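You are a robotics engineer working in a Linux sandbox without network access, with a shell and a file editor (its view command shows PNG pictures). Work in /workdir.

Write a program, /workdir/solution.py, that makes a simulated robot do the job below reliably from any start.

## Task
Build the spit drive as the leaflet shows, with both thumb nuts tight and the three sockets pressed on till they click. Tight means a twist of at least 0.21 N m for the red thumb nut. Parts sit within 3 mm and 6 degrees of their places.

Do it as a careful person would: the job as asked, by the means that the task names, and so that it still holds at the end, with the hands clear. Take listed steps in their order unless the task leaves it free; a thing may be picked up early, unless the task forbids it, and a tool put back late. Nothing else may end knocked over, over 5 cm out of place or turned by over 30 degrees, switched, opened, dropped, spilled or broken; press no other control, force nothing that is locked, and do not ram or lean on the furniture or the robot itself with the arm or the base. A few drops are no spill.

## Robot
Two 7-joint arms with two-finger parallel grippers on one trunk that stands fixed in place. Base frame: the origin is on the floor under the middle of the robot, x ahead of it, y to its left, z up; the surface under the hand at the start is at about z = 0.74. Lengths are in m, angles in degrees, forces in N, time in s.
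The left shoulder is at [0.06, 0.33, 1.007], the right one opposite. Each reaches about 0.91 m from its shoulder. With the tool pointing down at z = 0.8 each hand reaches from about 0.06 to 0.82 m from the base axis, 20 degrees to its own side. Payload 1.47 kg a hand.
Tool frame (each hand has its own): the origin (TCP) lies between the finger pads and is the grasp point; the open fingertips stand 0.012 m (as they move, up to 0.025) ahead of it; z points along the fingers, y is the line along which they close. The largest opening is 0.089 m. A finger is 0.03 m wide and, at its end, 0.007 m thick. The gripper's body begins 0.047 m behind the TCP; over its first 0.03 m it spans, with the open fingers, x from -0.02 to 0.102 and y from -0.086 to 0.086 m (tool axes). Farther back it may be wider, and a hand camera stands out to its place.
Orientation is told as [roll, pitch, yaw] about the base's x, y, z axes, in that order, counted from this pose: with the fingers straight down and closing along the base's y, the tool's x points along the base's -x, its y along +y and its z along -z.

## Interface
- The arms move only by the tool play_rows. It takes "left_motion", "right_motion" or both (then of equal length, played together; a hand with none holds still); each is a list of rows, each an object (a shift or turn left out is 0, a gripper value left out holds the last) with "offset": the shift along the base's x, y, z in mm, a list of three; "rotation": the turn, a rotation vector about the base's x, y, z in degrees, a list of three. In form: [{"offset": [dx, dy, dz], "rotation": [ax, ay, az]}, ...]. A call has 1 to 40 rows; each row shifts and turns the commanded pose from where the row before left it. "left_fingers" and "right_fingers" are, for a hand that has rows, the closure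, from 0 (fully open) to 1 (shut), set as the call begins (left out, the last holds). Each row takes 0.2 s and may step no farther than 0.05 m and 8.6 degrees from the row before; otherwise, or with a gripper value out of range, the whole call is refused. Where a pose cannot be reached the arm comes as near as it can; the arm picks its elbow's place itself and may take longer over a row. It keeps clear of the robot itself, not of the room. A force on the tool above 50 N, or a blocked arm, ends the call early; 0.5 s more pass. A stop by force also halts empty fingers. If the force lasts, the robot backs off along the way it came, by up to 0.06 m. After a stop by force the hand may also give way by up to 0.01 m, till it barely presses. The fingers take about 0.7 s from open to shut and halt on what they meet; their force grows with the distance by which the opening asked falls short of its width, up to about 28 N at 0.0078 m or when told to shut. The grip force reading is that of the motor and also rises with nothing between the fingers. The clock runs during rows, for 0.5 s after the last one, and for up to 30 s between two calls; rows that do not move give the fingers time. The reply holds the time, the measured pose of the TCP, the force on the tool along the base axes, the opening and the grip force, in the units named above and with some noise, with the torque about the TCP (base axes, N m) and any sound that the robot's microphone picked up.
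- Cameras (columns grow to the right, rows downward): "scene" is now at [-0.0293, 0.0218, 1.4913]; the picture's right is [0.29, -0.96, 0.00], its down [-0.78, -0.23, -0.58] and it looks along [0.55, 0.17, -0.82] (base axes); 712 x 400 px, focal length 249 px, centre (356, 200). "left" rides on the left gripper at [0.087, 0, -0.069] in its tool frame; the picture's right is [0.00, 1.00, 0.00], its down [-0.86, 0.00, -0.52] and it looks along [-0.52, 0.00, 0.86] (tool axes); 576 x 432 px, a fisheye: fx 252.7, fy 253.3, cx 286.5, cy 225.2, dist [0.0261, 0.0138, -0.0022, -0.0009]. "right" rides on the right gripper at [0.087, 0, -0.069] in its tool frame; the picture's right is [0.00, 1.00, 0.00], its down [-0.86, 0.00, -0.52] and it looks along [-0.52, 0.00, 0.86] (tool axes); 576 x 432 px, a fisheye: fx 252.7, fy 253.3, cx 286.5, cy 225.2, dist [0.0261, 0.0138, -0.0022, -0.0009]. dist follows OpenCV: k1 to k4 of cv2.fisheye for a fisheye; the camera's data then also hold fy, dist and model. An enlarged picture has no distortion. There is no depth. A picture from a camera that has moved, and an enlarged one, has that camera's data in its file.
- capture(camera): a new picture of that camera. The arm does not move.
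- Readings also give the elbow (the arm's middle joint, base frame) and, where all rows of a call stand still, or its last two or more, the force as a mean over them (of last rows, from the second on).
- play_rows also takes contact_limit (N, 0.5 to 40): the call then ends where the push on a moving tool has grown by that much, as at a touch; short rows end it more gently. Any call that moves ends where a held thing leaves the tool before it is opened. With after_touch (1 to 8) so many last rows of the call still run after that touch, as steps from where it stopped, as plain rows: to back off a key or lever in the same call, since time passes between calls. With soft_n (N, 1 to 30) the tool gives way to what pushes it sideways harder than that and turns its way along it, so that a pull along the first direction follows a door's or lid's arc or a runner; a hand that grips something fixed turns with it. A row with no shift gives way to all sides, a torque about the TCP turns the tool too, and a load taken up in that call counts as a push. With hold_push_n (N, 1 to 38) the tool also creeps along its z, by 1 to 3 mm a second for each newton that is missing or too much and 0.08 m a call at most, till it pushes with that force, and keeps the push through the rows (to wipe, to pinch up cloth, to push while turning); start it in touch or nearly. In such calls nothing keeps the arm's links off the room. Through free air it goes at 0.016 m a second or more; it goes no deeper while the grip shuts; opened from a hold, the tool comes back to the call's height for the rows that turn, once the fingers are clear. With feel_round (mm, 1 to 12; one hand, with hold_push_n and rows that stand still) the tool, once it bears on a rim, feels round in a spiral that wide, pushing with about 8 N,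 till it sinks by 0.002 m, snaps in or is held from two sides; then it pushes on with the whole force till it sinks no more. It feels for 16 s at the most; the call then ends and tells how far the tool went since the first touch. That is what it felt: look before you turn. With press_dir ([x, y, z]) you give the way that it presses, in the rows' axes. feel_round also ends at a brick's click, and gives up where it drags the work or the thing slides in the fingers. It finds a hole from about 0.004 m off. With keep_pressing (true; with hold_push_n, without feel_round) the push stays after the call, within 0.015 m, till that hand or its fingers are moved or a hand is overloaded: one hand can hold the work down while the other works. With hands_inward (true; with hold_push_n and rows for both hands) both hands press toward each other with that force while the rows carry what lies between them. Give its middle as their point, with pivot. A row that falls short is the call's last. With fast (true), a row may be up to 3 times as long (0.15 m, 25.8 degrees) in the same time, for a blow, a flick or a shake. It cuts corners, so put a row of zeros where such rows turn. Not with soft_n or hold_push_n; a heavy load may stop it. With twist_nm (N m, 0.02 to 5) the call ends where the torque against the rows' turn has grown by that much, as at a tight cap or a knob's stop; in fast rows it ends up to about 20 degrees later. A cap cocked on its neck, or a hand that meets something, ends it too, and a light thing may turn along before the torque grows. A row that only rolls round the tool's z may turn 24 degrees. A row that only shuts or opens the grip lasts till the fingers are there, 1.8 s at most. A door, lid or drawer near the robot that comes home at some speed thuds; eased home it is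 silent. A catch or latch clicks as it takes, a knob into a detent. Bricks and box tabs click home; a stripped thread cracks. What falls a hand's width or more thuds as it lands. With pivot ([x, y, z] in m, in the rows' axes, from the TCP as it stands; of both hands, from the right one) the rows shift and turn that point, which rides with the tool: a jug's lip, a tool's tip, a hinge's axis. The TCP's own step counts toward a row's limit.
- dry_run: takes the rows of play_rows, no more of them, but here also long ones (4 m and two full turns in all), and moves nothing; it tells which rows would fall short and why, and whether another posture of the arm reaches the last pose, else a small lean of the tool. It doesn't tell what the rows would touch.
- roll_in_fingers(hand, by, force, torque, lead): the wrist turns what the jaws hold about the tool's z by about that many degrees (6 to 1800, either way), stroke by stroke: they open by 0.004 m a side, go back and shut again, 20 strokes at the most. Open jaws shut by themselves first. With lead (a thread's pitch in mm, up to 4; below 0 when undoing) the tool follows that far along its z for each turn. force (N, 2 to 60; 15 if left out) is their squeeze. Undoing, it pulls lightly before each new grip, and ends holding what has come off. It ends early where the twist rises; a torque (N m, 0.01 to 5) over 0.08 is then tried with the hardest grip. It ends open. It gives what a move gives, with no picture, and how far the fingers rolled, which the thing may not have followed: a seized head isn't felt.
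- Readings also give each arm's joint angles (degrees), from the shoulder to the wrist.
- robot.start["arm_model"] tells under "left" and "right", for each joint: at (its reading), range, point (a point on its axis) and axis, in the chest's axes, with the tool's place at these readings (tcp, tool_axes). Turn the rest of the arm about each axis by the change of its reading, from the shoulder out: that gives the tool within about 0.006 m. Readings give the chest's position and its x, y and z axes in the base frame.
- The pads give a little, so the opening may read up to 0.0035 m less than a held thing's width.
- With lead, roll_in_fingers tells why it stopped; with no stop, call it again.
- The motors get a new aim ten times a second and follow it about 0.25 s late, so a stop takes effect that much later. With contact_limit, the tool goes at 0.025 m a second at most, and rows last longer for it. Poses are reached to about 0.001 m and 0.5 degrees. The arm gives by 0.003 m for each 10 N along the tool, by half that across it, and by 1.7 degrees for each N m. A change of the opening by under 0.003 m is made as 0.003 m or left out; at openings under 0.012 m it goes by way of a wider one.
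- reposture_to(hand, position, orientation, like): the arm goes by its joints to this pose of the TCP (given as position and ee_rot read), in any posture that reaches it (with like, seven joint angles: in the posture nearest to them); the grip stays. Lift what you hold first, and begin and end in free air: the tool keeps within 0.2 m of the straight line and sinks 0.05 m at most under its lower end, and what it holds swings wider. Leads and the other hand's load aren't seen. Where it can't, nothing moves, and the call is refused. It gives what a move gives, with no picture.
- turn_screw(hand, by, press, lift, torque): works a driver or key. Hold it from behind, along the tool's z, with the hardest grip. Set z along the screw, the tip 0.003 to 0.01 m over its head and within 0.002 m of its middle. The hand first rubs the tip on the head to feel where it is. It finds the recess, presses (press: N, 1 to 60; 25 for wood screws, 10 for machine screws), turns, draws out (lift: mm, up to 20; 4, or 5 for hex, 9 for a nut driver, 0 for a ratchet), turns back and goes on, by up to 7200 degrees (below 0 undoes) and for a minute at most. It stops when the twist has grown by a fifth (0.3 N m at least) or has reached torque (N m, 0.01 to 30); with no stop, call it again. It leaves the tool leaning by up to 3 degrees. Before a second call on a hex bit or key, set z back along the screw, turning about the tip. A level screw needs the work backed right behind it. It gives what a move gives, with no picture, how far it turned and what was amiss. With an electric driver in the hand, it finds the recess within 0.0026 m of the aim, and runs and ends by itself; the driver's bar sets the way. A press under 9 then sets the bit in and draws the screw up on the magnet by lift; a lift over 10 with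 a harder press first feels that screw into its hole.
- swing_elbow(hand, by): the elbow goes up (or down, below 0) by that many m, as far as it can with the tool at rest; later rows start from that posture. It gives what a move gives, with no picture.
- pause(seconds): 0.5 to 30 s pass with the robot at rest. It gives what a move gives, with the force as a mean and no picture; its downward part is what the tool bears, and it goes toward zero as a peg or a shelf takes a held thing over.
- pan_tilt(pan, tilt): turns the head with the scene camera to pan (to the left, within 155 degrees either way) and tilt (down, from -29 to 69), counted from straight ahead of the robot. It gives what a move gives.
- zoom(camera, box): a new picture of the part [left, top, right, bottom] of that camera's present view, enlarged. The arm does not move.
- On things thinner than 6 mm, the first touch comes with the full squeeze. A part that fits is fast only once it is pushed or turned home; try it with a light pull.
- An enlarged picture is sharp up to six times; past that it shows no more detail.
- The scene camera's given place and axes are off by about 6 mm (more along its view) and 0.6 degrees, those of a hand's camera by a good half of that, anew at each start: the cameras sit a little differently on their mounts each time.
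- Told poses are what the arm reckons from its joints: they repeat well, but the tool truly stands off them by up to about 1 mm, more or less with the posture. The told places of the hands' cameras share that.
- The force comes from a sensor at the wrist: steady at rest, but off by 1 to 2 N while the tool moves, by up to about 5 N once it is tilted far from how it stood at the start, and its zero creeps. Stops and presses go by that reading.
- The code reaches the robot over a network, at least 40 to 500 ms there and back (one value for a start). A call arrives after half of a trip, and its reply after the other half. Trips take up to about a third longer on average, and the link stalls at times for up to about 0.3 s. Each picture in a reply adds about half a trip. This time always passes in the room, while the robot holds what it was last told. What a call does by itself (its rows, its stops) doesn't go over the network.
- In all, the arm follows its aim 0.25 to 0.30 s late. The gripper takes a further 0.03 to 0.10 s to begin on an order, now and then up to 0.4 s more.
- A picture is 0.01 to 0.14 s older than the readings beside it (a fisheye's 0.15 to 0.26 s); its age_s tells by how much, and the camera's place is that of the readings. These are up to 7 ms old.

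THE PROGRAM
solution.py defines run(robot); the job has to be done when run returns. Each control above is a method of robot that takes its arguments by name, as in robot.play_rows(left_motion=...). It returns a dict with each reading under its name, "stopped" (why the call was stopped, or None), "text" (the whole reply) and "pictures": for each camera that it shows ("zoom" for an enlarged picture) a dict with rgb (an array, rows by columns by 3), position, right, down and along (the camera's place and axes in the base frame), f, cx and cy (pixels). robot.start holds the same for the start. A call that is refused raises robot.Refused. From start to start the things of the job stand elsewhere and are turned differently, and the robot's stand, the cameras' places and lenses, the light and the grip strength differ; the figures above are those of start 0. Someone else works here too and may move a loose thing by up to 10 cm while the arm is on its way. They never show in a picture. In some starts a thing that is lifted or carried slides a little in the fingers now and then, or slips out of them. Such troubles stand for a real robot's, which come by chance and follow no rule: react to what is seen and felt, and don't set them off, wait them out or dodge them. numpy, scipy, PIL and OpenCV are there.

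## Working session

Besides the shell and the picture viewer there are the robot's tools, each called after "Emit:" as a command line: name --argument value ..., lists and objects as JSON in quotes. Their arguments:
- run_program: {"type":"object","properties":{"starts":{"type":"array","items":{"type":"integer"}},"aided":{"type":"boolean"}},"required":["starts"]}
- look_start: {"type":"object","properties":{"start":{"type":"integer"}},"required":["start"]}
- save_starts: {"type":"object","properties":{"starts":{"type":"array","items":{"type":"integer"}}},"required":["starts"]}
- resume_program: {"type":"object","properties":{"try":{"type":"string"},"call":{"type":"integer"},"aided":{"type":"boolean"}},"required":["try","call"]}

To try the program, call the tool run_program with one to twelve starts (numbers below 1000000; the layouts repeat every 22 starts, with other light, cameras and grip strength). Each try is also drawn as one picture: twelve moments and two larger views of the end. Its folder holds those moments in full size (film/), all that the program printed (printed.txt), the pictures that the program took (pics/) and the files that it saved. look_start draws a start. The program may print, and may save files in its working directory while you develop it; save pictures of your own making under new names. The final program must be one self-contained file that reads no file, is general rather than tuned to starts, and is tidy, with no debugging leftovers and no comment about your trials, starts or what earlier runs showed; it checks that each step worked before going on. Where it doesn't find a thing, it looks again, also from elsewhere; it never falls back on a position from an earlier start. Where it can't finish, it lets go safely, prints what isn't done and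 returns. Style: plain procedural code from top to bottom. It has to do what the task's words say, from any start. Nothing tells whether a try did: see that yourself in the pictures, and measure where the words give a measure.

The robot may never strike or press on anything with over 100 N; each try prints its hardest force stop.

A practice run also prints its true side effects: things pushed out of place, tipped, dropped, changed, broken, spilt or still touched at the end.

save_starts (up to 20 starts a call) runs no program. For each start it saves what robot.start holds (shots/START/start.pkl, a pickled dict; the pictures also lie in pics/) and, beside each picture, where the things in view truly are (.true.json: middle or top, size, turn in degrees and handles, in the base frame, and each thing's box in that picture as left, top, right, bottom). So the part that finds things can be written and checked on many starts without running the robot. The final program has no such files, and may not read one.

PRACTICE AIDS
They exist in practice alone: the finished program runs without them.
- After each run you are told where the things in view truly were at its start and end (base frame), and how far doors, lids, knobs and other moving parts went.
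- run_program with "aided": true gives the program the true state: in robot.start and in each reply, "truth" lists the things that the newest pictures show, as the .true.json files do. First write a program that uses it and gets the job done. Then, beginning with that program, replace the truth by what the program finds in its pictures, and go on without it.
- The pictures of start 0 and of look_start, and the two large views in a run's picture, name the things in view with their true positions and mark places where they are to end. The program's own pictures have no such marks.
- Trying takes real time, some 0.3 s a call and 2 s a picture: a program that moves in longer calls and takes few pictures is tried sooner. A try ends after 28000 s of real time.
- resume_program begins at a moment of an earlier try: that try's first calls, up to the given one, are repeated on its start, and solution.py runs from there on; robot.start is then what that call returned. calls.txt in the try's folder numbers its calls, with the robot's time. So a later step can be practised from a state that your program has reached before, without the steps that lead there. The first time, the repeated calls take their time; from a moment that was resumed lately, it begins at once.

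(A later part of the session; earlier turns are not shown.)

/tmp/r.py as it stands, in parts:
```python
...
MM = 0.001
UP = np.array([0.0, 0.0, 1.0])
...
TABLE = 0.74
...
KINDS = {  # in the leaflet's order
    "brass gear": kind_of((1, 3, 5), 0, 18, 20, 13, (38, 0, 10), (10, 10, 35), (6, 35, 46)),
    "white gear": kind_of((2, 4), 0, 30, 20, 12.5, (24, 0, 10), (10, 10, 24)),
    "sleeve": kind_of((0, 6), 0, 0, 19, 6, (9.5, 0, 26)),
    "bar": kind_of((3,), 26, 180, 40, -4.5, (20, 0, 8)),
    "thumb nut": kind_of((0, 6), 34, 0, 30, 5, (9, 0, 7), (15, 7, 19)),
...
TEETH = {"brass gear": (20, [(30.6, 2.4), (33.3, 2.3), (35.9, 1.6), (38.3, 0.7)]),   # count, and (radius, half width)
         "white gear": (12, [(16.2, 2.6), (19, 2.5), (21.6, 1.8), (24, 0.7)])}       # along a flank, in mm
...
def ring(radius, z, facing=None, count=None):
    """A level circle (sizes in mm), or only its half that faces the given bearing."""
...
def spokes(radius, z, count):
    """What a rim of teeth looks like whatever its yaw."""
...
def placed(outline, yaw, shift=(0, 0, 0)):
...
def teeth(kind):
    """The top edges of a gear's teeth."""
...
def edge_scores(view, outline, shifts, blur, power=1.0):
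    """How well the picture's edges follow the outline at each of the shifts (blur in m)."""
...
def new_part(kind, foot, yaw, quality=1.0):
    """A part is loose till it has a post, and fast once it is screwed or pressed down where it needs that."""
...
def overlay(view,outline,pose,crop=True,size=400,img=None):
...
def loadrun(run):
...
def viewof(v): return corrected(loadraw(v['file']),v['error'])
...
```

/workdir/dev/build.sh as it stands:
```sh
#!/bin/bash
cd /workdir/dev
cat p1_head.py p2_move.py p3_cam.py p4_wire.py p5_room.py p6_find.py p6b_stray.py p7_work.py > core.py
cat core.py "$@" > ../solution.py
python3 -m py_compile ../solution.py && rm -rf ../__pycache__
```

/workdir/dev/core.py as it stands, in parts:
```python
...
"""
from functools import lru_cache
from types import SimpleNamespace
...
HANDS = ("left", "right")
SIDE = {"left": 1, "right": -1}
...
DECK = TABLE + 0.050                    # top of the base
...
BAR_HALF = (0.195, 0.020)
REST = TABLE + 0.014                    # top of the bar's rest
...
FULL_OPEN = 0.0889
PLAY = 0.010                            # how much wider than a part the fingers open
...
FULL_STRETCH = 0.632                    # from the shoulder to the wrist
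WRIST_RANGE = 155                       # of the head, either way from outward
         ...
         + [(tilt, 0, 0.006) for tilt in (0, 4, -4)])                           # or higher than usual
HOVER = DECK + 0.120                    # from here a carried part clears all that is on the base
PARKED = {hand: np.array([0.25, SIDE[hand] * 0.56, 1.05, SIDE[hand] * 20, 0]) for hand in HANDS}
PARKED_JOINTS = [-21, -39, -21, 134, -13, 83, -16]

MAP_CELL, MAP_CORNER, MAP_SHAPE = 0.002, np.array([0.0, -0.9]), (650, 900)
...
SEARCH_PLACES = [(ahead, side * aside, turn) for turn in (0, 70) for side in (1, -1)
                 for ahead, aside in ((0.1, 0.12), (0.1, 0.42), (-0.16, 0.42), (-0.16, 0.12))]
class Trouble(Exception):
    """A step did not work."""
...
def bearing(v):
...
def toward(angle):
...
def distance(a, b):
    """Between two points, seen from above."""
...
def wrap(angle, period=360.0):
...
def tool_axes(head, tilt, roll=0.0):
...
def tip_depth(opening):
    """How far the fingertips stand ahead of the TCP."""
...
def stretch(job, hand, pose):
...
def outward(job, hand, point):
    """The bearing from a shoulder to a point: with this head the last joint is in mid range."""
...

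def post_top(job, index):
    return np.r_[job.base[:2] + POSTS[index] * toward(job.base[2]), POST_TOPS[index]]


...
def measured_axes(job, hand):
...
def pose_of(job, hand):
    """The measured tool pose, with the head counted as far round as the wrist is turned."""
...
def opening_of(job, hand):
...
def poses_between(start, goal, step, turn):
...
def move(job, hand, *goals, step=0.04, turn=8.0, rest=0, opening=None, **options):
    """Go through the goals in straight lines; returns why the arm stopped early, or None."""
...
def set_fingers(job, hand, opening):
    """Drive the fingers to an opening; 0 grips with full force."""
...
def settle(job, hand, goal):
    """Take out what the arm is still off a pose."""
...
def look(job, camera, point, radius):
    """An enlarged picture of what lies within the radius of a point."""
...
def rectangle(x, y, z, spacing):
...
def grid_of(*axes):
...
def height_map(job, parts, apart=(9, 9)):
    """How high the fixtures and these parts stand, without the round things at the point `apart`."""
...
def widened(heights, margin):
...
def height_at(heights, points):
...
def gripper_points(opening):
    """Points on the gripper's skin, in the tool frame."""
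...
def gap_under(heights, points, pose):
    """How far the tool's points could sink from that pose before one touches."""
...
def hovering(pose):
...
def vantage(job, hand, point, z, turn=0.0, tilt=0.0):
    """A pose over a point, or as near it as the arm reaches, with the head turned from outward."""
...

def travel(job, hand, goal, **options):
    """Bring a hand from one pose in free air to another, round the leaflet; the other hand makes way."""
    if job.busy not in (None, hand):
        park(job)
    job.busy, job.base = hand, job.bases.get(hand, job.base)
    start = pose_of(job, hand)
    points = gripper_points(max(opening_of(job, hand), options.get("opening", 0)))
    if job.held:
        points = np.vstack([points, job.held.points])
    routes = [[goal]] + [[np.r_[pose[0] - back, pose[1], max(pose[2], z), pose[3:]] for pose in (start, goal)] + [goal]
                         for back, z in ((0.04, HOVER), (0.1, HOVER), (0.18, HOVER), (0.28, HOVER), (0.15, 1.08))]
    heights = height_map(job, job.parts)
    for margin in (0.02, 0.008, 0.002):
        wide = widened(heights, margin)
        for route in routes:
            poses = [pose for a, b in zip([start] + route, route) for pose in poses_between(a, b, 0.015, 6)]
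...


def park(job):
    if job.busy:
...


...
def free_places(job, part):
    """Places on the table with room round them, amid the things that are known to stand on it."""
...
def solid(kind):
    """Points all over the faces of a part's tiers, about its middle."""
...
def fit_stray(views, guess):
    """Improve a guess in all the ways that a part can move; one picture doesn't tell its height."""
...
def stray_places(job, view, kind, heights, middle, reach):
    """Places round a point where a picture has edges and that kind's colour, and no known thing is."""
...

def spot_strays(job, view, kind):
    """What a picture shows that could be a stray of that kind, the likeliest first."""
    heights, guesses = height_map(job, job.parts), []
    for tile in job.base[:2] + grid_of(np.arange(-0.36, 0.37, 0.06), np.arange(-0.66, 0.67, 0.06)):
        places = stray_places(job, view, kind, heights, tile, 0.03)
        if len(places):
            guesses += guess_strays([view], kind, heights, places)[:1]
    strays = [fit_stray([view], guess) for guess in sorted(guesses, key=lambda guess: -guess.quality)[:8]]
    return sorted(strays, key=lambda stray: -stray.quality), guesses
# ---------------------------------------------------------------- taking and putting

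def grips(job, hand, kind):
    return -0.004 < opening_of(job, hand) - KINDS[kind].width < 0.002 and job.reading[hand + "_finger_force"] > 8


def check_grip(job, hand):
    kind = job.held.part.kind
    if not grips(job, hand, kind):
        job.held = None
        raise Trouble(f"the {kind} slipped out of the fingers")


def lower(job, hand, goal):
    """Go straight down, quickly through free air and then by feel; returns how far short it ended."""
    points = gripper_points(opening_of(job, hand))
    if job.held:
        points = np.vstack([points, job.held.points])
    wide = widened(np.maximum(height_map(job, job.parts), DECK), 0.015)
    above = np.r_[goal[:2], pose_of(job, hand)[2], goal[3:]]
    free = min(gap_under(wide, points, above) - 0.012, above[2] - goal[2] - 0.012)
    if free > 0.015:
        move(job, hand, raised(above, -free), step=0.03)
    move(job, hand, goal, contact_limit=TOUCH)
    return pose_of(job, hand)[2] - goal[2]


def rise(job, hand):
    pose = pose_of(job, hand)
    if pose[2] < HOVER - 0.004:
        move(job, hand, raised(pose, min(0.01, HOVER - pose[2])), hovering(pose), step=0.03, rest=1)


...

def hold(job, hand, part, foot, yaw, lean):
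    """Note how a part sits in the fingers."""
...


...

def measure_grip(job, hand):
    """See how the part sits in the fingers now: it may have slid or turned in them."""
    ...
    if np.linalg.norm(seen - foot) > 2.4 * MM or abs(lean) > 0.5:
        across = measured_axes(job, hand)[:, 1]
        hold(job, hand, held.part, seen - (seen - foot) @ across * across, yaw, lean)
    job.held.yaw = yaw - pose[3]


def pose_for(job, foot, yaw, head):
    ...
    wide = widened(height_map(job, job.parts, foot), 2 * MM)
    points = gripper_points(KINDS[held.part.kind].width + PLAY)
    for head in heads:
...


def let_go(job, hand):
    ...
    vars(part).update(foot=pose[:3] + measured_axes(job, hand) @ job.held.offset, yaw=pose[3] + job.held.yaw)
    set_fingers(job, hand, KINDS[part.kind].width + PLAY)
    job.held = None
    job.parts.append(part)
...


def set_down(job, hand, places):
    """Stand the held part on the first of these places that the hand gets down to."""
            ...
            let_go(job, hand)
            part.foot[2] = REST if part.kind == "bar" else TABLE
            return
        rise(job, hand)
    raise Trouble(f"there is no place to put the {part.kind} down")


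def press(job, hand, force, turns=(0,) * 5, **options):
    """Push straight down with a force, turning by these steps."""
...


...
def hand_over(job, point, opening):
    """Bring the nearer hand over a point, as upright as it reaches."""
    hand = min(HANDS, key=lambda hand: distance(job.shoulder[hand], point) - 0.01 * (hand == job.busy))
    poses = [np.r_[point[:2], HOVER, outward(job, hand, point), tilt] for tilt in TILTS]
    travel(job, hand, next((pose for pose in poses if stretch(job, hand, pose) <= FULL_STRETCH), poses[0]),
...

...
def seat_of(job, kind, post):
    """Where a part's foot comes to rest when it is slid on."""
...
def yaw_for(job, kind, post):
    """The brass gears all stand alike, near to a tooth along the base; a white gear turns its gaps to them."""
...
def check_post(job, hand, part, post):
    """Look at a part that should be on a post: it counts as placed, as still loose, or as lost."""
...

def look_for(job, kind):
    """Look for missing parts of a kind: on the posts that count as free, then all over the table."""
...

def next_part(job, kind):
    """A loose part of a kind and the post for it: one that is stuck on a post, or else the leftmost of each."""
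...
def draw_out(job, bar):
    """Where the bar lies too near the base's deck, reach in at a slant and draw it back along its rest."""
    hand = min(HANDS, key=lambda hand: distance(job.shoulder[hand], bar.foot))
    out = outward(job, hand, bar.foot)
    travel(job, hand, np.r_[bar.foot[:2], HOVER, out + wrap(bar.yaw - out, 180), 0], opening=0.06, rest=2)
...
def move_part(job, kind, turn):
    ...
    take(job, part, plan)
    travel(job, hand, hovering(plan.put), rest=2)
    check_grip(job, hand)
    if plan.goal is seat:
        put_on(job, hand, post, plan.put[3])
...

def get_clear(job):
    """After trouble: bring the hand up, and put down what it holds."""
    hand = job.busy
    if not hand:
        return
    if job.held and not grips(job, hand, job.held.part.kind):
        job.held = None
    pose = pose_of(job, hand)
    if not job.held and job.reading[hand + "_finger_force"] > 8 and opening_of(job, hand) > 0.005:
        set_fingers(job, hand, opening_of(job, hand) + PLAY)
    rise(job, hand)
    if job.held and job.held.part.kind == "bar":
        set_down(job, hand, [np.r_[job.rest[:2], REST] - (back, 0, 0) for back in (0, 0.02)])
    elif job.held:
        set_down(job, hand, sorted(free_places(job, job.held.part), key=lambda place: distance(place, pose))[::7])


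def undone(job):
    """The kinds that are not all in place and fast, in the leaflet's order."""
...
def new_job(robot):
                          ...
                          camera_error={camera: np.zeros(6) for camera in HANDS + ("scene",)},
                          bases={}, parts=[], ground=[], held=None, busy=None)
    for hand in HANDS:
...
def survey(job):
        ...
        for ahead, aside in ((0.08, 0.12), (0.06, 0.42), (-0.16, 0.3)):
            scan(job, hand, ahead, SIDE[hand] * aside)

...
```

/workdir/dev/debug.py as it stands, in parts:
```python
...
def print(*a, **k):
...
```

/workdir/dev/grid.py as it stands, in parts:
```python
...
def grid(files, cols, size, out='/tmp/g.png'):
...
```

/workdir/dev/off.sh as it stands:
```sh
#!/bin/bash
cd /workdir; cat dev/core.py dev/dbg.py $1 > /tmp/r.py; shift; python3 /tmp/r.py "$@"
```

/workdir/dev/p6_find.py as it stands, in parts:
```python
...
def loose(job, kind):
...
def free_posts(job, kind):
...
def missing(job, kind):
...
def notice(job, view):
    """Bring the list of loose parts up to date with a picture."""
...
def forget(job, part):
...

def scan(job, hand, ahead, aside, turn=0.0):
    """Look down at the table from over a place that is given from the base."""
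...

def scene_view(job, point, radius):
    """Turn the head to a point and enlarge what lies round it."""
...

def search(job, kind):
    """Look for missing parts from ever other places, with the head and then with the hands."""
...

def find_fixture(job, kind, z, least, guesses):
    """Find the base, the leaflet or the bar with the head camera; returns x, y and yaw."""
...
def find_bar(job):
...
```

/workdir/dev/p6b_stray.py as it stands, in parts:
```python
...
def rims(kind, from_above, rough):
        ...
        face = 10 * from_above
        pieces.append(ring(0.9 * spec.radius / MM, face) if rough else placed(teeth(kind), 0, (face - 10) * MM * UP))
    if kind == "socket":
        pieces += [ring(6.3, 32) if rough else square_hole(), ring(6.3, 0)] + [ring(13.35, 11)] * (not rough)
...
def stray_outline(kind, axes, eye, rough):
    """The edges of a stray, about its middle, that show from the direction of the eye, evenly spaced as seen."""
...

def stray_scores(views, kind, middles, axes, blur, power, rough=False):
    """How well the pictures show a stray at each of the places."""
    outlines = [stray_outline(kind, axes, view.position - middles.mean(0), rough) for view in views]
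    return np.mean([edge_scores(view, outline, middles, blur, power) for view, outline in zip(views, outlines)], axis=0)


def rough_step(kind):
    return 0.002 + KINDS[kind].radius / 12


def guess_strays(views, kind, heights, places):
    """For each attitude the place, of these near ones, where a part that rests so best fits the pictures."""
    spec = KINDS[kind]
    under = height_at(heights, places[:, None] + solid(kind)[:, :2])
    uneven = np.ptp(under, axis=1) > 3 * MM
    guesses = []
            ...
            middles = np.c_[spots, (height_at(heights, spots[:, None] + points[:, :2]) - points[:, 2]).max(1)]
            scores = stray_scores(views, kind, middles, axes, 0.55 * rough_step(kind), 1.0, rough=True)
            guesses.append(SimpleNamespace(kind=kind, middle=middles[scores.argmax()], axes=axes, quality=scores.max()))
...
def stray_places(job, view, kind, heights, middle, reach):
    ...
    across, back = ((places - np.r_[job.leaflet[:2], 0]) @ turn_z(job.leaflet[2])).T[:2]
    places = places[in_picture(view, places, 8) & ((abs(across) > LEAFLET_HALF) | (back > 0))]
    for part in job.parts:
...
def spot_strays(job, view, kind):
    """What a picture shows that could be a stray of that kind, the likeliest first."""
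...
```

View /tmp/g.png

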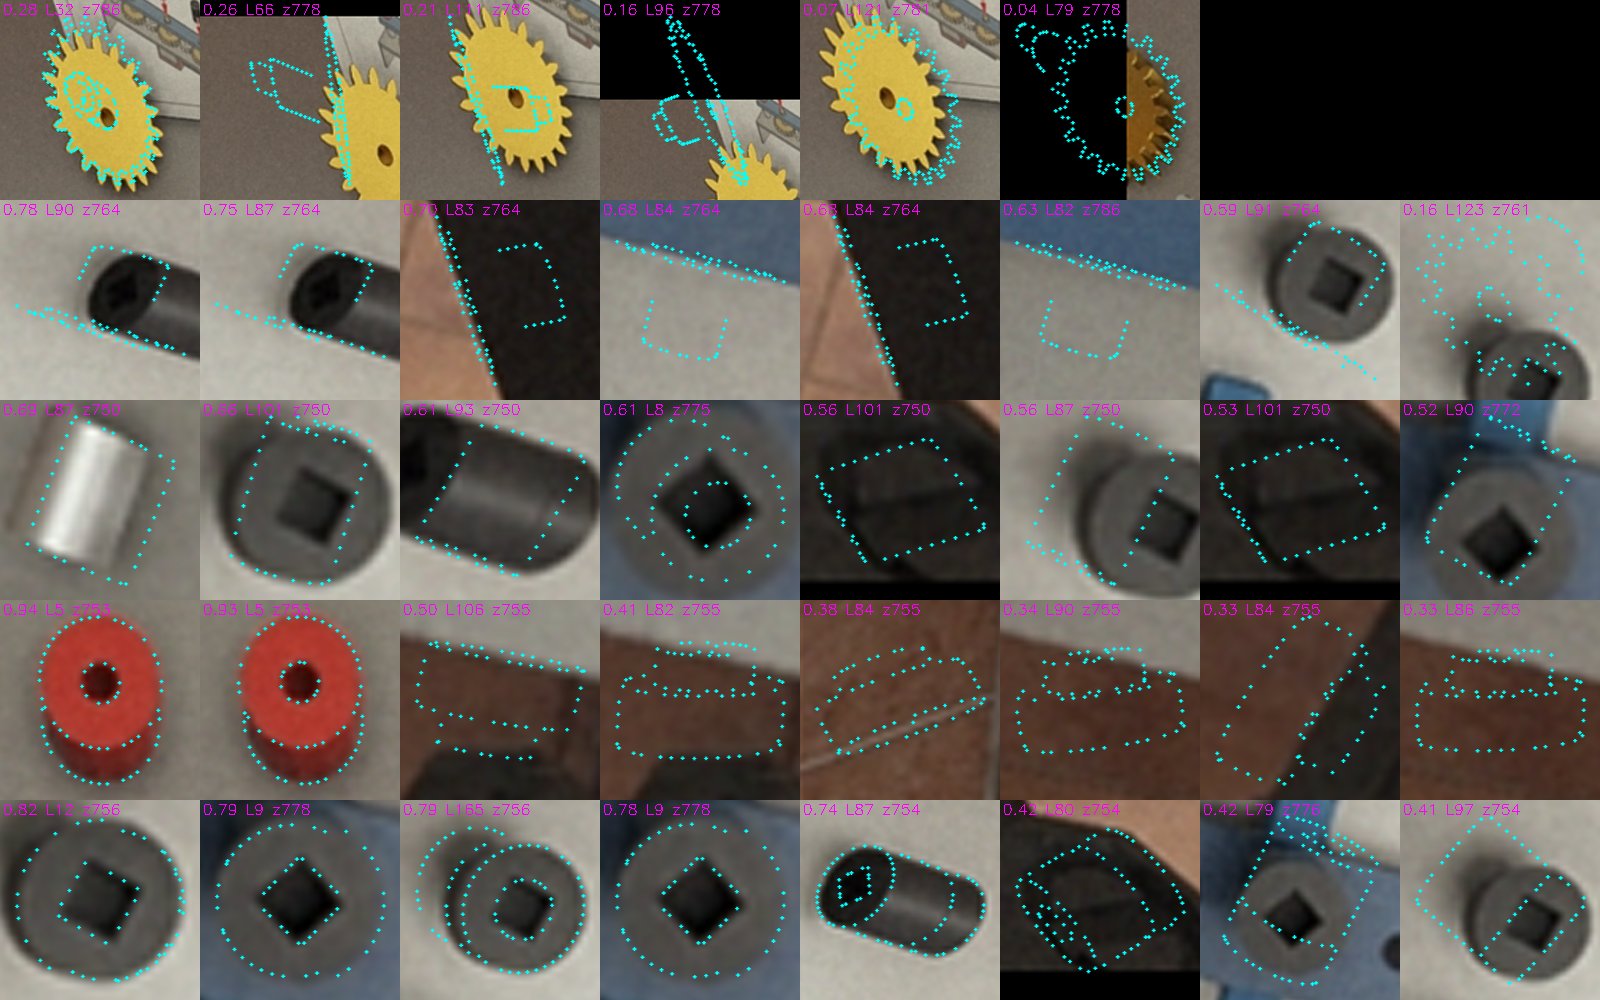

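```bash
cd /workdir/dev; python3 - <<'EOF'
s=open('p6b_stray.py').read()
s=s.replace('''        pieces.append(ring(0.9 * spec.radius / MM, face) if rough else placed(teeth(kind), 0, (face - 10) * MM * UP))
''','''        blurred = ring(35, face) if kind == "brass gear" else spokes(20.5, face, 36)
        pieces.append(blurred if rough else placed(teeth(kind), 0, (face - 10) * MM * UP))
''')
old=s[s.index('def stray_scores('):s.index('def guess_strays(')]
new='''def stray_scores(views, kind, middles, axes, blur, power, rough=False):
    """How well the pictures show a stray at each of the places; a gear that is seen edge on tells nothing."""
    scores = []
    for view in views:
        eye = view.position - middles.mean(0)
        if kind not in TEETH or abs(eye @ axes[:, 2]) > 0.3 * np.linalg.norm(eye):
            scores.append(edge_scores(view, stray_outline(kind, axes, eye, rough), middles, blur, power))
    return np.sum(scores, axis=0) / (len(scores) + 0.1 * (len(views) - len(scores))) + np.zeros(len(middles))


def rough_step(kind):
    return 0.005 if kind == "brass gear" else 0.0025


'''
s=s.replace(old,new)
s=s.replace("0.55 * rough_step(kind), 1.0","0.7 * rough_step(kind) - 0.5 * MM, 1.0")
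s=s.replace("(back > 0))]","(back > -0.01))]")
open('p6b_stray.py','w').write(s)
EOF
./build.sh debug.py; cat > t_stray.py <<'EOF'
def note(*a): pass
def draw(view,s,size=200):
    o=stray_outline(s.kind,s.axes,view.position-s.middle,False)
    o=np.c_[o,np.zeros(len(o))]
    im=overlay(view,o,np.r_[s.middle,0],size=size)
    cv2.putText(im,f"{s.quality:.2f} L{np.degrees(np.arccos(s.axes[2,2])):.0f} z{s.middle[2]*1000:.0f}",(2,14),0,0.5,(255,0,255),1)
    return im
V,S=loadrun('021_start14')
job=SimpleNamespace(**pickle.loads(S[max(S)]))
job.parts=[p for p in job.parts if p.kind=='bar']+[new_part('socket',np.array([.528,-.151,TABLE]),0),new_part('sleeve',np.array([.635,.306,TABLE]),0),new_part('brass gear',np.array([.699,.327,TABLE]),0)]
ims=[]
for arg in sys.argv[1:]:
    n,kind=arg.split(':'); view=viewof(V[int(n)]); kind=[k for k in KINDS if k.startswith(kind)][0]
    t=time.time(); strays,g=spot_strays(job,view,kind)
    print(n,kind,round(time.time()-t,1),'s',len(g),np.sort([x.quality for x in g])[::-1][:8])
    ims+=[draw(view,s) for s in strays[:4]]+[np.zeros((200,200,3),np.uint8)]*(4-len(strays[:4]))
grid(ims,8,200)
EOF
./off.sh dev/t_stray.py 212:br 197:br 203:br 206:br 212:wh 210:wh 203:wh 206:wh 203:sl 201:sl | grep -v "^   "
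```

```text
212 brass gear 1.6 s 7 [0.33 0.25 0.23 0.22 0.16 0.13 0.13]
197 brass gear 1.5 s 7 [0.74 0.44 0.35 0.3  0.29 0.28 0.24]
203 brass gear 1.2 s 5 [0.48 0.38 0.33 0.3  0.19]
206 brass gear 1.3 s 4 [0.65 0.37 0.24 0.19]
212 white gear 20.0 s 117 [0.59 0.46 0.43 0.43 0.42 0.42 0.41 0.41]
210 white gear 12.8 s 88 [0.61 0.49 0.46 0.44 0.43 0.41 0.4  0.4 ]
203 white gear 22.3 s 110 [0.67 0.49 0.46 0.45 0.45 0.44 0.42 0.41]
206 white gear 20.3 s 88 [0.48 0.47 0.45 0.43 0.41 0.41 0.41 0.41]
203 sleeve 8.5 s 111 [0.66 0.65 0.63 0.62 0.62 0.59 0.58 0.58]
201 sleeve 5.9 s 82 [0.81 0.73 0.68 0.64 0.59 0.58 0.55 0.54]
```

View /tmp/g.png

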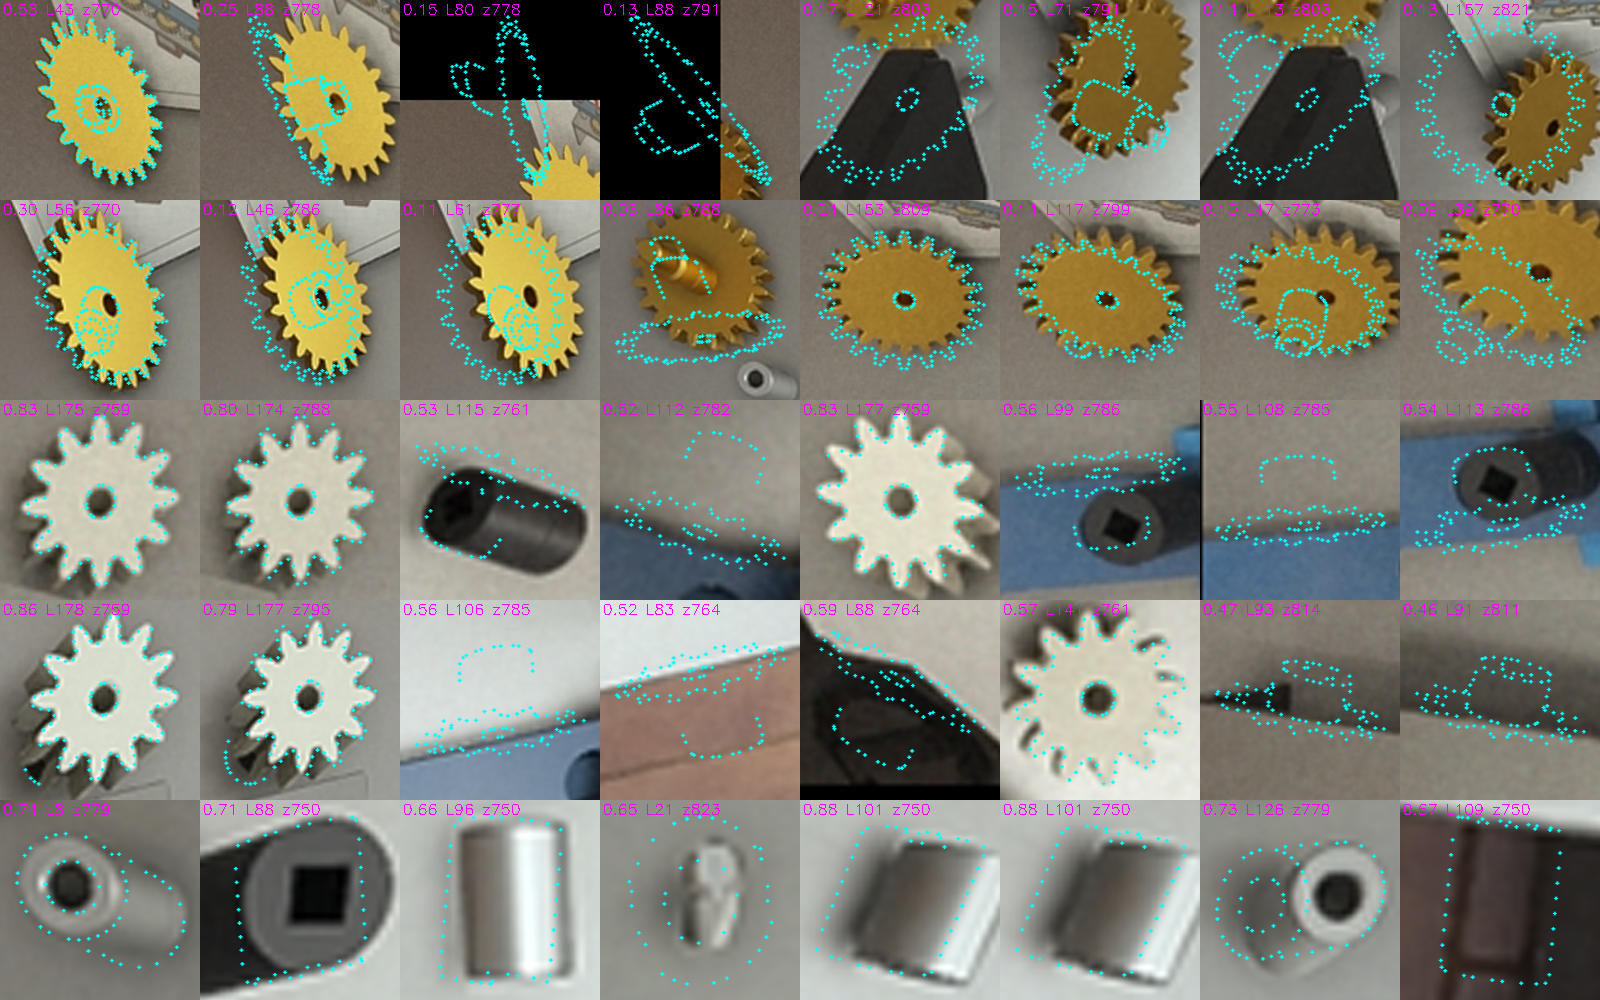

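```bash
cd /workdir/dev; python3 - <<'EOF'
s=open('p1_head.py').read()
s=s.replace('''HOVER = DECK + 0.120                    # from here a carried part clears all that is on the base
''','''HOVER = DECK + 0.120                    # from here a carried part clears all that is on the base
SKIM = 0.012                            # how high a carried part passes over what is under it
LEANS = np.arange(-30, 51, 10)          # the tilts that turn a fallen part over
''')
open('p1_head.py','w').write(s)

s=open('p5_room.py').read()
old=s[s.index('def travel(job, hand, goal'):s.index('def park(job):')]
new='''def free_ways(job, hand, start, goal, points):
    """Ways with as much room as there is: straight, drawn back from the leaflet, or along a side of the base."""
    routes = [[start, goal]]
    for back, z in ((0.04, HOVER), (0.1, HOVER), (0.18, HOVER), (0.28, HOVER), (0.15, 1.08)):
        routes.append([start] + [np.r_[pose[0] - back, pose[1], max(pose[2], z), pose[3:]] for pose in (start, goal)] + [goal])
    for x in job.base[0] + np.array([-0.115, 0.115] if job.held else []):
        routes += [[start, np.r_[x, goal[1:]], goal], [start, np.r_[x, start[1:]], np.r_[x, goal[1:]], goal]]
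    ways = [np.array([start] + [pose for a, b in zip(route, route[1:]) for pose in poses_between(a, b, 0.018, 6)])
            for route in routes]
    heights = height_map(job, job.parts)
    for margin in (0.02, 0.008, 0.002):
        wide = widened(heights, margin)
        free = [(route, poses) for route, poses in zip(routes, ways)
                if all(gap_under(wide, points, pose) > 0.004 and stretch(job, hand, pose) < FULL_STRETCH + 0.004
                       for pose in poses[1:])]
        if free:
            return free
    raise Trouble("there is no free way for the hand")


def skimming(job, ways, points):
    """The lowest of these ways, brought down near to what is under it: a part that slips won't fall far.

    It still passes over any loose part, wherever that may have been moved to.
    """
    tallest = max([KINDS[part.kind].height for part in job.parts if part.post is None], default=0)
    wide = widened(np.maximum(height_map(job, job.parts), TABLE + tallest + 3 * MM - SKIM), 0.02)
    for poses in ways:
        least = np.minimum([pose[2] - gap_under(wide, points, pose) + SKIM for pose in poses], poses[:, 2])
        apart = abs(np.arange(len(poses)) - np.arange(len(poses))[:, None])
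        poses[:, 2] = (least - 0.018 * np.maximum(apart - 1, 0)).max(1)
    lowest = min(poses[:, 2].min() for poses in ways)
    return min(ways, key=lambda poses: np.sum(poses[:, 2] - lowest + 0.015))


def travel(job, hand, goal, **options):
    """Bring a hand to a pose in free air; the other hand makes way. A held part first goes straight up."""
    if job.busy not in (None, hand):
        park(job)
    job.busy, job.base = hand, job.bases.get(hand, job.base)
    start, points = pose_of(job, hand), gripper_points(max(opening_of(job, hand), options.get("opening", 0)))
    if job.held:
        points = np.vstack([points, job.held.points])
        poses = skimming(job, [poses for _, poses in free_ways(job, hand, hovering(start), goal, points)], points)
        stopped = move(job, hand, poses[0], *poses, step=0.026, **options)
        check_grip(job, hand)
    else:
        stopped = move(job, hand, *free_ways(job, hand, start, goal, points)[0][0][1:], **options)
    if stopped:
        raise Trouble(f"the {hand} hand was stopped on its way: {stopped}")


'''
s=s.replace(old,new)
open('p5_room.py','w').write(s)

s=open('p6_find.py').read()
old=s[s.index('def search(job, kind):'):s.index('def find_fixture(')]
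s=s.replace(old,'')
old=s[s.index('def scan(job'):s.index('def scene_view(')]
new='''def view_from_above(job, point, turn=0.0):
    """A wide look down at the table round a point, with the hand of that side."""
    hand = "left" if point[1] > 0 else "right"
    pose = vantage(job, hand, point, 1.03, turn - outward(job, hand, point) / 2, 22)
    travel(job, hand, pose, opening=FULL_OPEN, rest=2)
    return look(job, hand, np.r_[pose[:2] + 0.08 * toward(pose[3]), TABLE], 0.3)


'''
s=s.replace(old,new)
open('p6_find.py','w').write(s)

s=open('p6b_stray.py').read()
old=s[s.index('def spot_strays('):]
new='''def spot_strays(job, view, kind):
    """The places where a picture may show a stray of that kind, the likeliest first."""
    heights, guesses = height_map(job, job.parts), []
    for tile in job.base[:2] + grid_of(np.arange(-0.36, 0.37, 0.06), np.arange(-0.66, 0.67, 0.06)):
        places = stray_places(job, view, kind, heights, tile, 0.03)
        if len(places):
            guesses += guess_strays([view], kind, heights, places)[:1]
    strays = [fit_stray([view], guess) for guess in sorted(guesses, key=lambda guess: -guess.quality)[:10]]
    return [stray.middle for stray in sorted(strays, key=lambda stray: -stray.quality)
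            if stray.quality > (0.1 if kind == "brass gear" else 0.45)]


def examine(job, kind, point):
    """Look closely at a place from three sides; returns the stray that fits there best, or None."""
    hand, views = nearer_hand(job, point), []
    for turn in (-100, 0, 100, 145, 50, -50, -145):
        if len(views) < 3:
            with suppress(Trouble):
                travel(job, hand, vantage(job, hand, point, HOVER + 0.01, turn), opening=FULL_OPEN, rest=2)
                views.append(look(job, hand, point, KINDS[kind].radius + 0.05))
    heights = height_map(job, job.parts)
    places = np.vstack([np.zeros((0, 2))] + [stray_places(job, view, kind, heights, point, 0.03) for view in views])
    if len(views) < 2 or not len(places):
        return None
    guesses = guess_strays(views, kind, heights, np.unique(places, axis=0))
    stray = max((fit_stray(views, guess) for guess in guesses[:10]), key=lambda stray: stray.quality)
    note("stray", kind, stray.middle / MM, stray.axes[:, 2], stray.quality)
    return stray if stray.quality > 0.4 else None


def plan_rescue(job, stray):
    """The best grip for turning a stray upright: across its axis, with room to tilt the hand the right way."""
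    spec, axis = KINDS[stray.kind], stray.axes[:, 2]
    by_hub = stray.kind in TEETH and axis[2] > 0.5
    radius, bottom, top = spec.tiers[1] if by_hub else max(spec.tiers, key=lambda tier: tier[0])
    foot, body = stray.middle - spec.waist * axis, stray.middle + solid(stray.kind) @ stray.axes.T
    wide, best = widened(height_map(job, job.parts), 3 * MM), SimpleNamespace(cost=np.inf)
    heads = [head for head in bearing(axis) + np.arange(0, 360, 15) if abs(axis[:2] @ toward(head + 90)) < 0.27]
    for play in (2 * PLAY, PLAY):
        opening = min(2 * radius + play, FULL_OPEN)
        points = gripper_points(opening)
        for head, tilt, share, aside, depth in grid_of(heads, LEANS, (0.5, 0.75), MM * np.arange(-10, 11, 5), (0.012, 0.007, 0.004)):
            axes, contact = tool_axes(head, tilt), foot + (bottom + share * (top - bottom)) * axis
            pose = np.r_[contact - axes @ [aside, 0, tip_depth(2 * radius) - depth], head, tilt]
            skin = pose[:3] + (points + (tip_depth(2 * radius) - tip_depth(opening)) * UP) @ axes.T
            if (skin[:, 2] - height_at(wide, skin)).min() < 1.5 * MM or by_hub and ((skin - foot) @ axis).min() < bottom + 2 * MM:
                continue
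            upright = tilt + np.degrees(np.arctan2(axis[:2] @ toward(head), axis[2]))
            last = np.clip(upright, LEANS[0], LEANS[-1])
            up = axes @ tool_axes(head, last)[2]
            lowest = min((body @ up).min(), (skin @ up).min())
            cost = (abs(upright - last) + 3 * ((body @ up).min() - lowest) / MM + 0.15 * (abs(tilt) + abs(last))
                    + 40 * abs(axis[:2] @ toward(head + 90)) + (abs(aside) - 2 * depth - play) / MM)
            for hand in HANDS:
                out = outward(job, hand, contact)
                wrist = wrap(head - out)
                if cost + 0.06 * abs(wrist) < best.cost and abs(wrist) < WRIST_RANGE + 12 and max(
                        stretch(job, hand, pose), stretch(job, hand, hovering(pose))) < FULL_STRETCH:
                    best = SimpleNamespace(cost=cost + 0.06 * abs(wrist), hand=hand, take=np.r_[pose[:3], out + wrist, tilt],
                                           width=2 * radius, opening=opening, turn=last - tilt,
                                           foot=stray.middle + (lowest - stray.middle @ up) * up)
    return best
'''
s=s.replace(old,new)
open('p6b_stray.py','w').write(s)

s=open('p1_head.py').read()
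s=s.replace("from functools import","from contextlib import suppress\nfrom functools import")
s=s.replace('''def post_top(job, index):''','''def nearer_hand(job, point):
    return min(HANDS, key=lambda hand: distance(job.shoulder[hand], point) - 0.01 * (hand == job.busy))


def post_top(job, index):''')
open('p1_head.py','w').write(s)

s=open('p7_work.py').read()
old=s[s.index('def grips(job'):s.index('def lower(job')]
new='''def grips(job, hand, width):
    return -0.004 < opening_of(job, hand) - width < 0.002 and job.reading[hand + "_finger_force"] > 8


def check_grip(job, hand):
    if not grips(job, hand, job.held.width):
        kind, job.held, job.upset = job.held.part.kind, None, True
        raise Trouble(f"the {kind} slipped out of the fingers")


'''
s=s.replace(old,new)
old=s[s.index('def hold(job'):s.index('def measure_grip(')]
new='''def hold(job, hand, part, width, foot, yaw, lean):
    """Note how a part sits in the fingers: it is upright once the hand has tilted on by `lean`."""
    pose, axes = pose_of(job, hand), measured_axes(job, hand)
    tilt, offset = pose[4] + lean, (foot - pose[:3]) @ axes * [1, 0, 1]
    rim = rectangle(*BAR_HALF, 0, 8) if part.kind == "bar" else ring(KINDS[part.kind].radius / MM, 0)
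    job.held = SimpleNamespace(part=part, hand=hand, width=width, offset=offset, yaw=yaw - pose[3], tilt=tilt,
                               points=offset + rim[:, :3] @ tool_axes(0, tilt))


def close_on(job, hand, pose, kind, width, opening):
    """Go down round a part and grip it."""
    travel(job, hand, hovering(pose), opening=opening)
    if lower(job, hand, pose) > 2 * MM:
        raise Trouble(f"something is in the fingers' way to the {kind}")
    settle(job, hand, pose)
    set_fingers(job, hand, 0)
    if not grips(job, hand, width):
        raise Trouble(f"the fingers did not get the {kind}")


def take(job, part, plan):
    hand, width = plan.hand, KINDS[part.kind].width
    close_on(job, hand, plan.take, part.kind, width, width + PLAY)
    hold(job, hand, part, width, part.foot, pose_of(job, hand)[3] if part.kind == "bar" else part.yaw, 0)
    forget(job, part)


'''
s=s.replace(old,new)
s=s.replace('''        across = measured_axes(job, hand)[:, 1]
        hold(job, hand, held.part, seen - (seen - foot) @ across * across, yaw, lean)
''','''        hold(job, hand, held.part, held.width, seen, yaw, lean)
''')
s=s.replace("points = gripper_points(KINDS[held.part.kind].width + PLAY)","points = gripper_points(held.width + PLAY)")
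s=s.replace('''    set_fingers(job, hand, KINDS[part.kind].width + PLAY)
    job.held = None''','''    set_fingers(job, hand, job.held.width + PLAY)
    job.held = None''')
s=s.replace('''    hand = min(HANDS, key=lambda hand: distance(job.shoulder[hand], point) - 0.01 * (hand == job.busy))
''','''    hand = nearer_hand(job, point)
''')
s=s.replace('''    hand = min(HANDS, key=lambda hand: distance(job.shoulder[hand], bar.foot))
''','''    hand = nearer_hand(job, bar.foot)
''')
s=s.replace('''            part.foot[2] = REST if part.kind == "bar" else TABLE
            return
        rise(job, hand)
''','''            part.foot[2] = REST if part.kind == "bar" else TABLE
            return
''')
s=s.replace('''def press(job, hand, force''','''def put_aside(job, hand):
    """Put the held part down: the bar on its rest, another on the nearest free place of the table."""
    if job.held.part.kind == "bar":
        set_down(job, hand, [np.r_[job.rest[:2], REST] - (back, 0, 0) for back in (0, 0.02)])
    else:
        pose = pose_of(job, hand)
        set_down(job, hand, sorted(free_places(job, job.held.part), key=lambda place: distance(place, pose))[::7])


def press(job, hand, force''')
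old=s[s.index('def look_for(job'):s.index('def next_part(')]
new='''def rescue(job, stray):
    """Take a fallen part, turn it as far toward upright as the hand tilts, and put it down on the table."""
    plan = plan_rescue(job, stray)
    if plan.cost == np.inf:
        raise Trouble(f"there is no room to take the fallen {stray.kind}")
    note("rescue", plan.hand, plan.take, plan.turn, plan.opening, plan.cost)
    part = new_part(stray.kind, plan.foot, plan.take[3])
    close_on(job, plan.hand, plan.take, part.kind, plan.width, plan.opening)
    hold(job, plan.hand, part, plan.width, part.foot, part.yaw, plan.turn)
    put_aside(job, plan.hand)
    forget(job, part)


def search_picture(job, view, kind, cleared):
    """Find a missing part in a picture; after a fall, look closely at all that could be one, and stand it up."""
    known = loose(job, kind)
    notice(job, view)
    if not job.upset:
        return
    found = [part for part in loose(job, kind) if all(part is not other for other in known)]
    for part in found:
        forget(job, part)
    for point in [part.foot for part in found] + ([] if found else spot_strays(job, view, kind)[:3]):
        if missing(job, kind) and all(distance(point, other) > 0.02 for other in cleared):
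            cleared.append(point)
            stray = examine(job, kind, point)
            if stray and stray.axes[2, 2] < 0.985:
                rescue(job, stray)
                raise Trouble(f"the {kind} had fallen over")
            if stray:
                foot = stray.middle - KINDS[kind].waist * stray.axes[:, 2]
                foot[2] = TABLE if foot[2] < TABLE + 0.004 else foot[2]
                job.parts.append(new_part(kind, foot, bearing(stray.axes[:, 0])))


def look_for(job, kind):
    """Look for missing parts of a kind: on the free posts, round the hand, then from ever other places."""
    near, cleared = pose_of(job, job.busy or "left"), []
    for post in sorted(free_posts(job, kind), key=lambda post: distance(post_top(job, post), near)):
        seat = seat_of(job, kind, post)
        if missing(job, kind) and all(distance(part.foot, seat) > 0.01 for part in loose(job, kind)):
            part = new_part(kind, seat, yaw_for(job, kind, post))
            hand = hand_over(job, seat, 0.06)
            job.parts.append(part)
            check_post(job, hand, part, post)
    if kind == "bar":
        if missing(job, kind):
            park(job)
            find_bar(job)
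        return
    places = [(near[:2] - (0.08, 0), 0)] + [(job.base[:2] + place[:2], place[2]) for place in SEARCH_PLACES]
    for point, turn in places:
        if missing(job, kind):
            search_picture(job, view_from_above(job, point, turn), kind, cleared)
    for aside in (0, 0.35, -0.35):
        if missing(job, kind):
            park(job)
            search_picture(job, scene_view(job, np.r_[job.base[:2] + (-0.04, aside), TABLE], 0.33), kind, cleared)
    job.upset = job.upset or missing(job, kind)


'''
s=s.replace(old,new)
s=s.replace('''            break
        rise(job, hand)
        check_grip(job, hand)
    else:''','''            break
        travel(job, hand, hovering(goal), rest=2)
    else:''')
s=s.replace('''    travel(job, hand, hovering(plan.put), rest=2)
    check_grip(job, hand)
''','''    travel(job, hand, hovering(plan.put), rest=2)
''')
old=s[s.index('def get_clear(job):'):s.index('def undone(job):')]
new='''def get_clear(job):
    """After trouble: put down what the hand holds, or else open it and bring it up."""
    hand = job.busy
    if job.held:
        with suppress(Trouble):
            check_grip(job, hand)
    if job.held:
        put_aside(job, hand)
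    elif hand:
        if job.reading[hand + "_finger_force"] > 8 and opening_of(job, hand) > 0.005:
            set_fingers(job, hand, opening_of(job, hand) + PLAY)
        rise(job, hand)


'''
s=s.replace(old,new)
s=s.replace("parts=[], ground=[], held=None, busy=None)","parts=[], ground=[], held=None, busy=None, upset=False)")
s=s.replace('''            scan(job, hand, ahead, SIDE[hand] * aside)''','''            notice(job, view_from_above(job, job.base[:2] + (ahead, SIDE[hand] * aside), hand))''')
s=s.replace("search_picture(job, view_from_above(job, point, turn), kind, cleared)","search_picture(job, view_from_above(job, point, nearer_hand(job, point), turn), kind, cleared)")
open('p7_work.py','w').write(s)
s=open('p6_find.py').read()
s=s.replace('''def view_from_above(job, point, turn=0.0):
    """A wide look down at the table round a point, with the hand of that side."""
    hand = "left" if point[1] > 0 else "right"
''','''def view_from_above(job, point, hand, turn=0.0):
    """A wide look down at the table round a point."""
''')
open('p6_find.py','w').write(s)
EOF
./build.sh debug.py; python3 -m pyflakes core.py | grep -v "'note'" ; sed -n '/^def slide_on/,/^def height_on_post/p' p7_work.py | head -22
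```

```text
def slide_on(job, hand, kind, goal, entry):
    """Bring the held part down over its post, which it meets `entry` above the goal; returns whether it went.

    Where it catches, the hand first gives way sideways, then feels round for the hole, then wiggles it.
    """
    def height():
        check_grip(job, hand)
        return pose_of(job, hand)[2] - goal[2]

    above = raised(goal, entry + 3 * MM)
    travel(job, hand, hovering(goal))
    if not move(job, hand, above, contact_limit=TOUCH):
        settle(job, hand, above)
        move(job, hand, raised(goal, -2 * MM), contact_limit=TOUCH)
    note("touch", height() / MM)
    stalls = 0
    while 2 * MM < height() < entry + 6 * MM and stalls < 3:
        before = height()
        at_teeth = kind == "white gear" and before < 13 * MM
        if stalls == 0:
            press(job, hand, 8, soft_n=1)
        elif stalls == 1 and not at_teeth:
python3.13: No module named pyflakes
```

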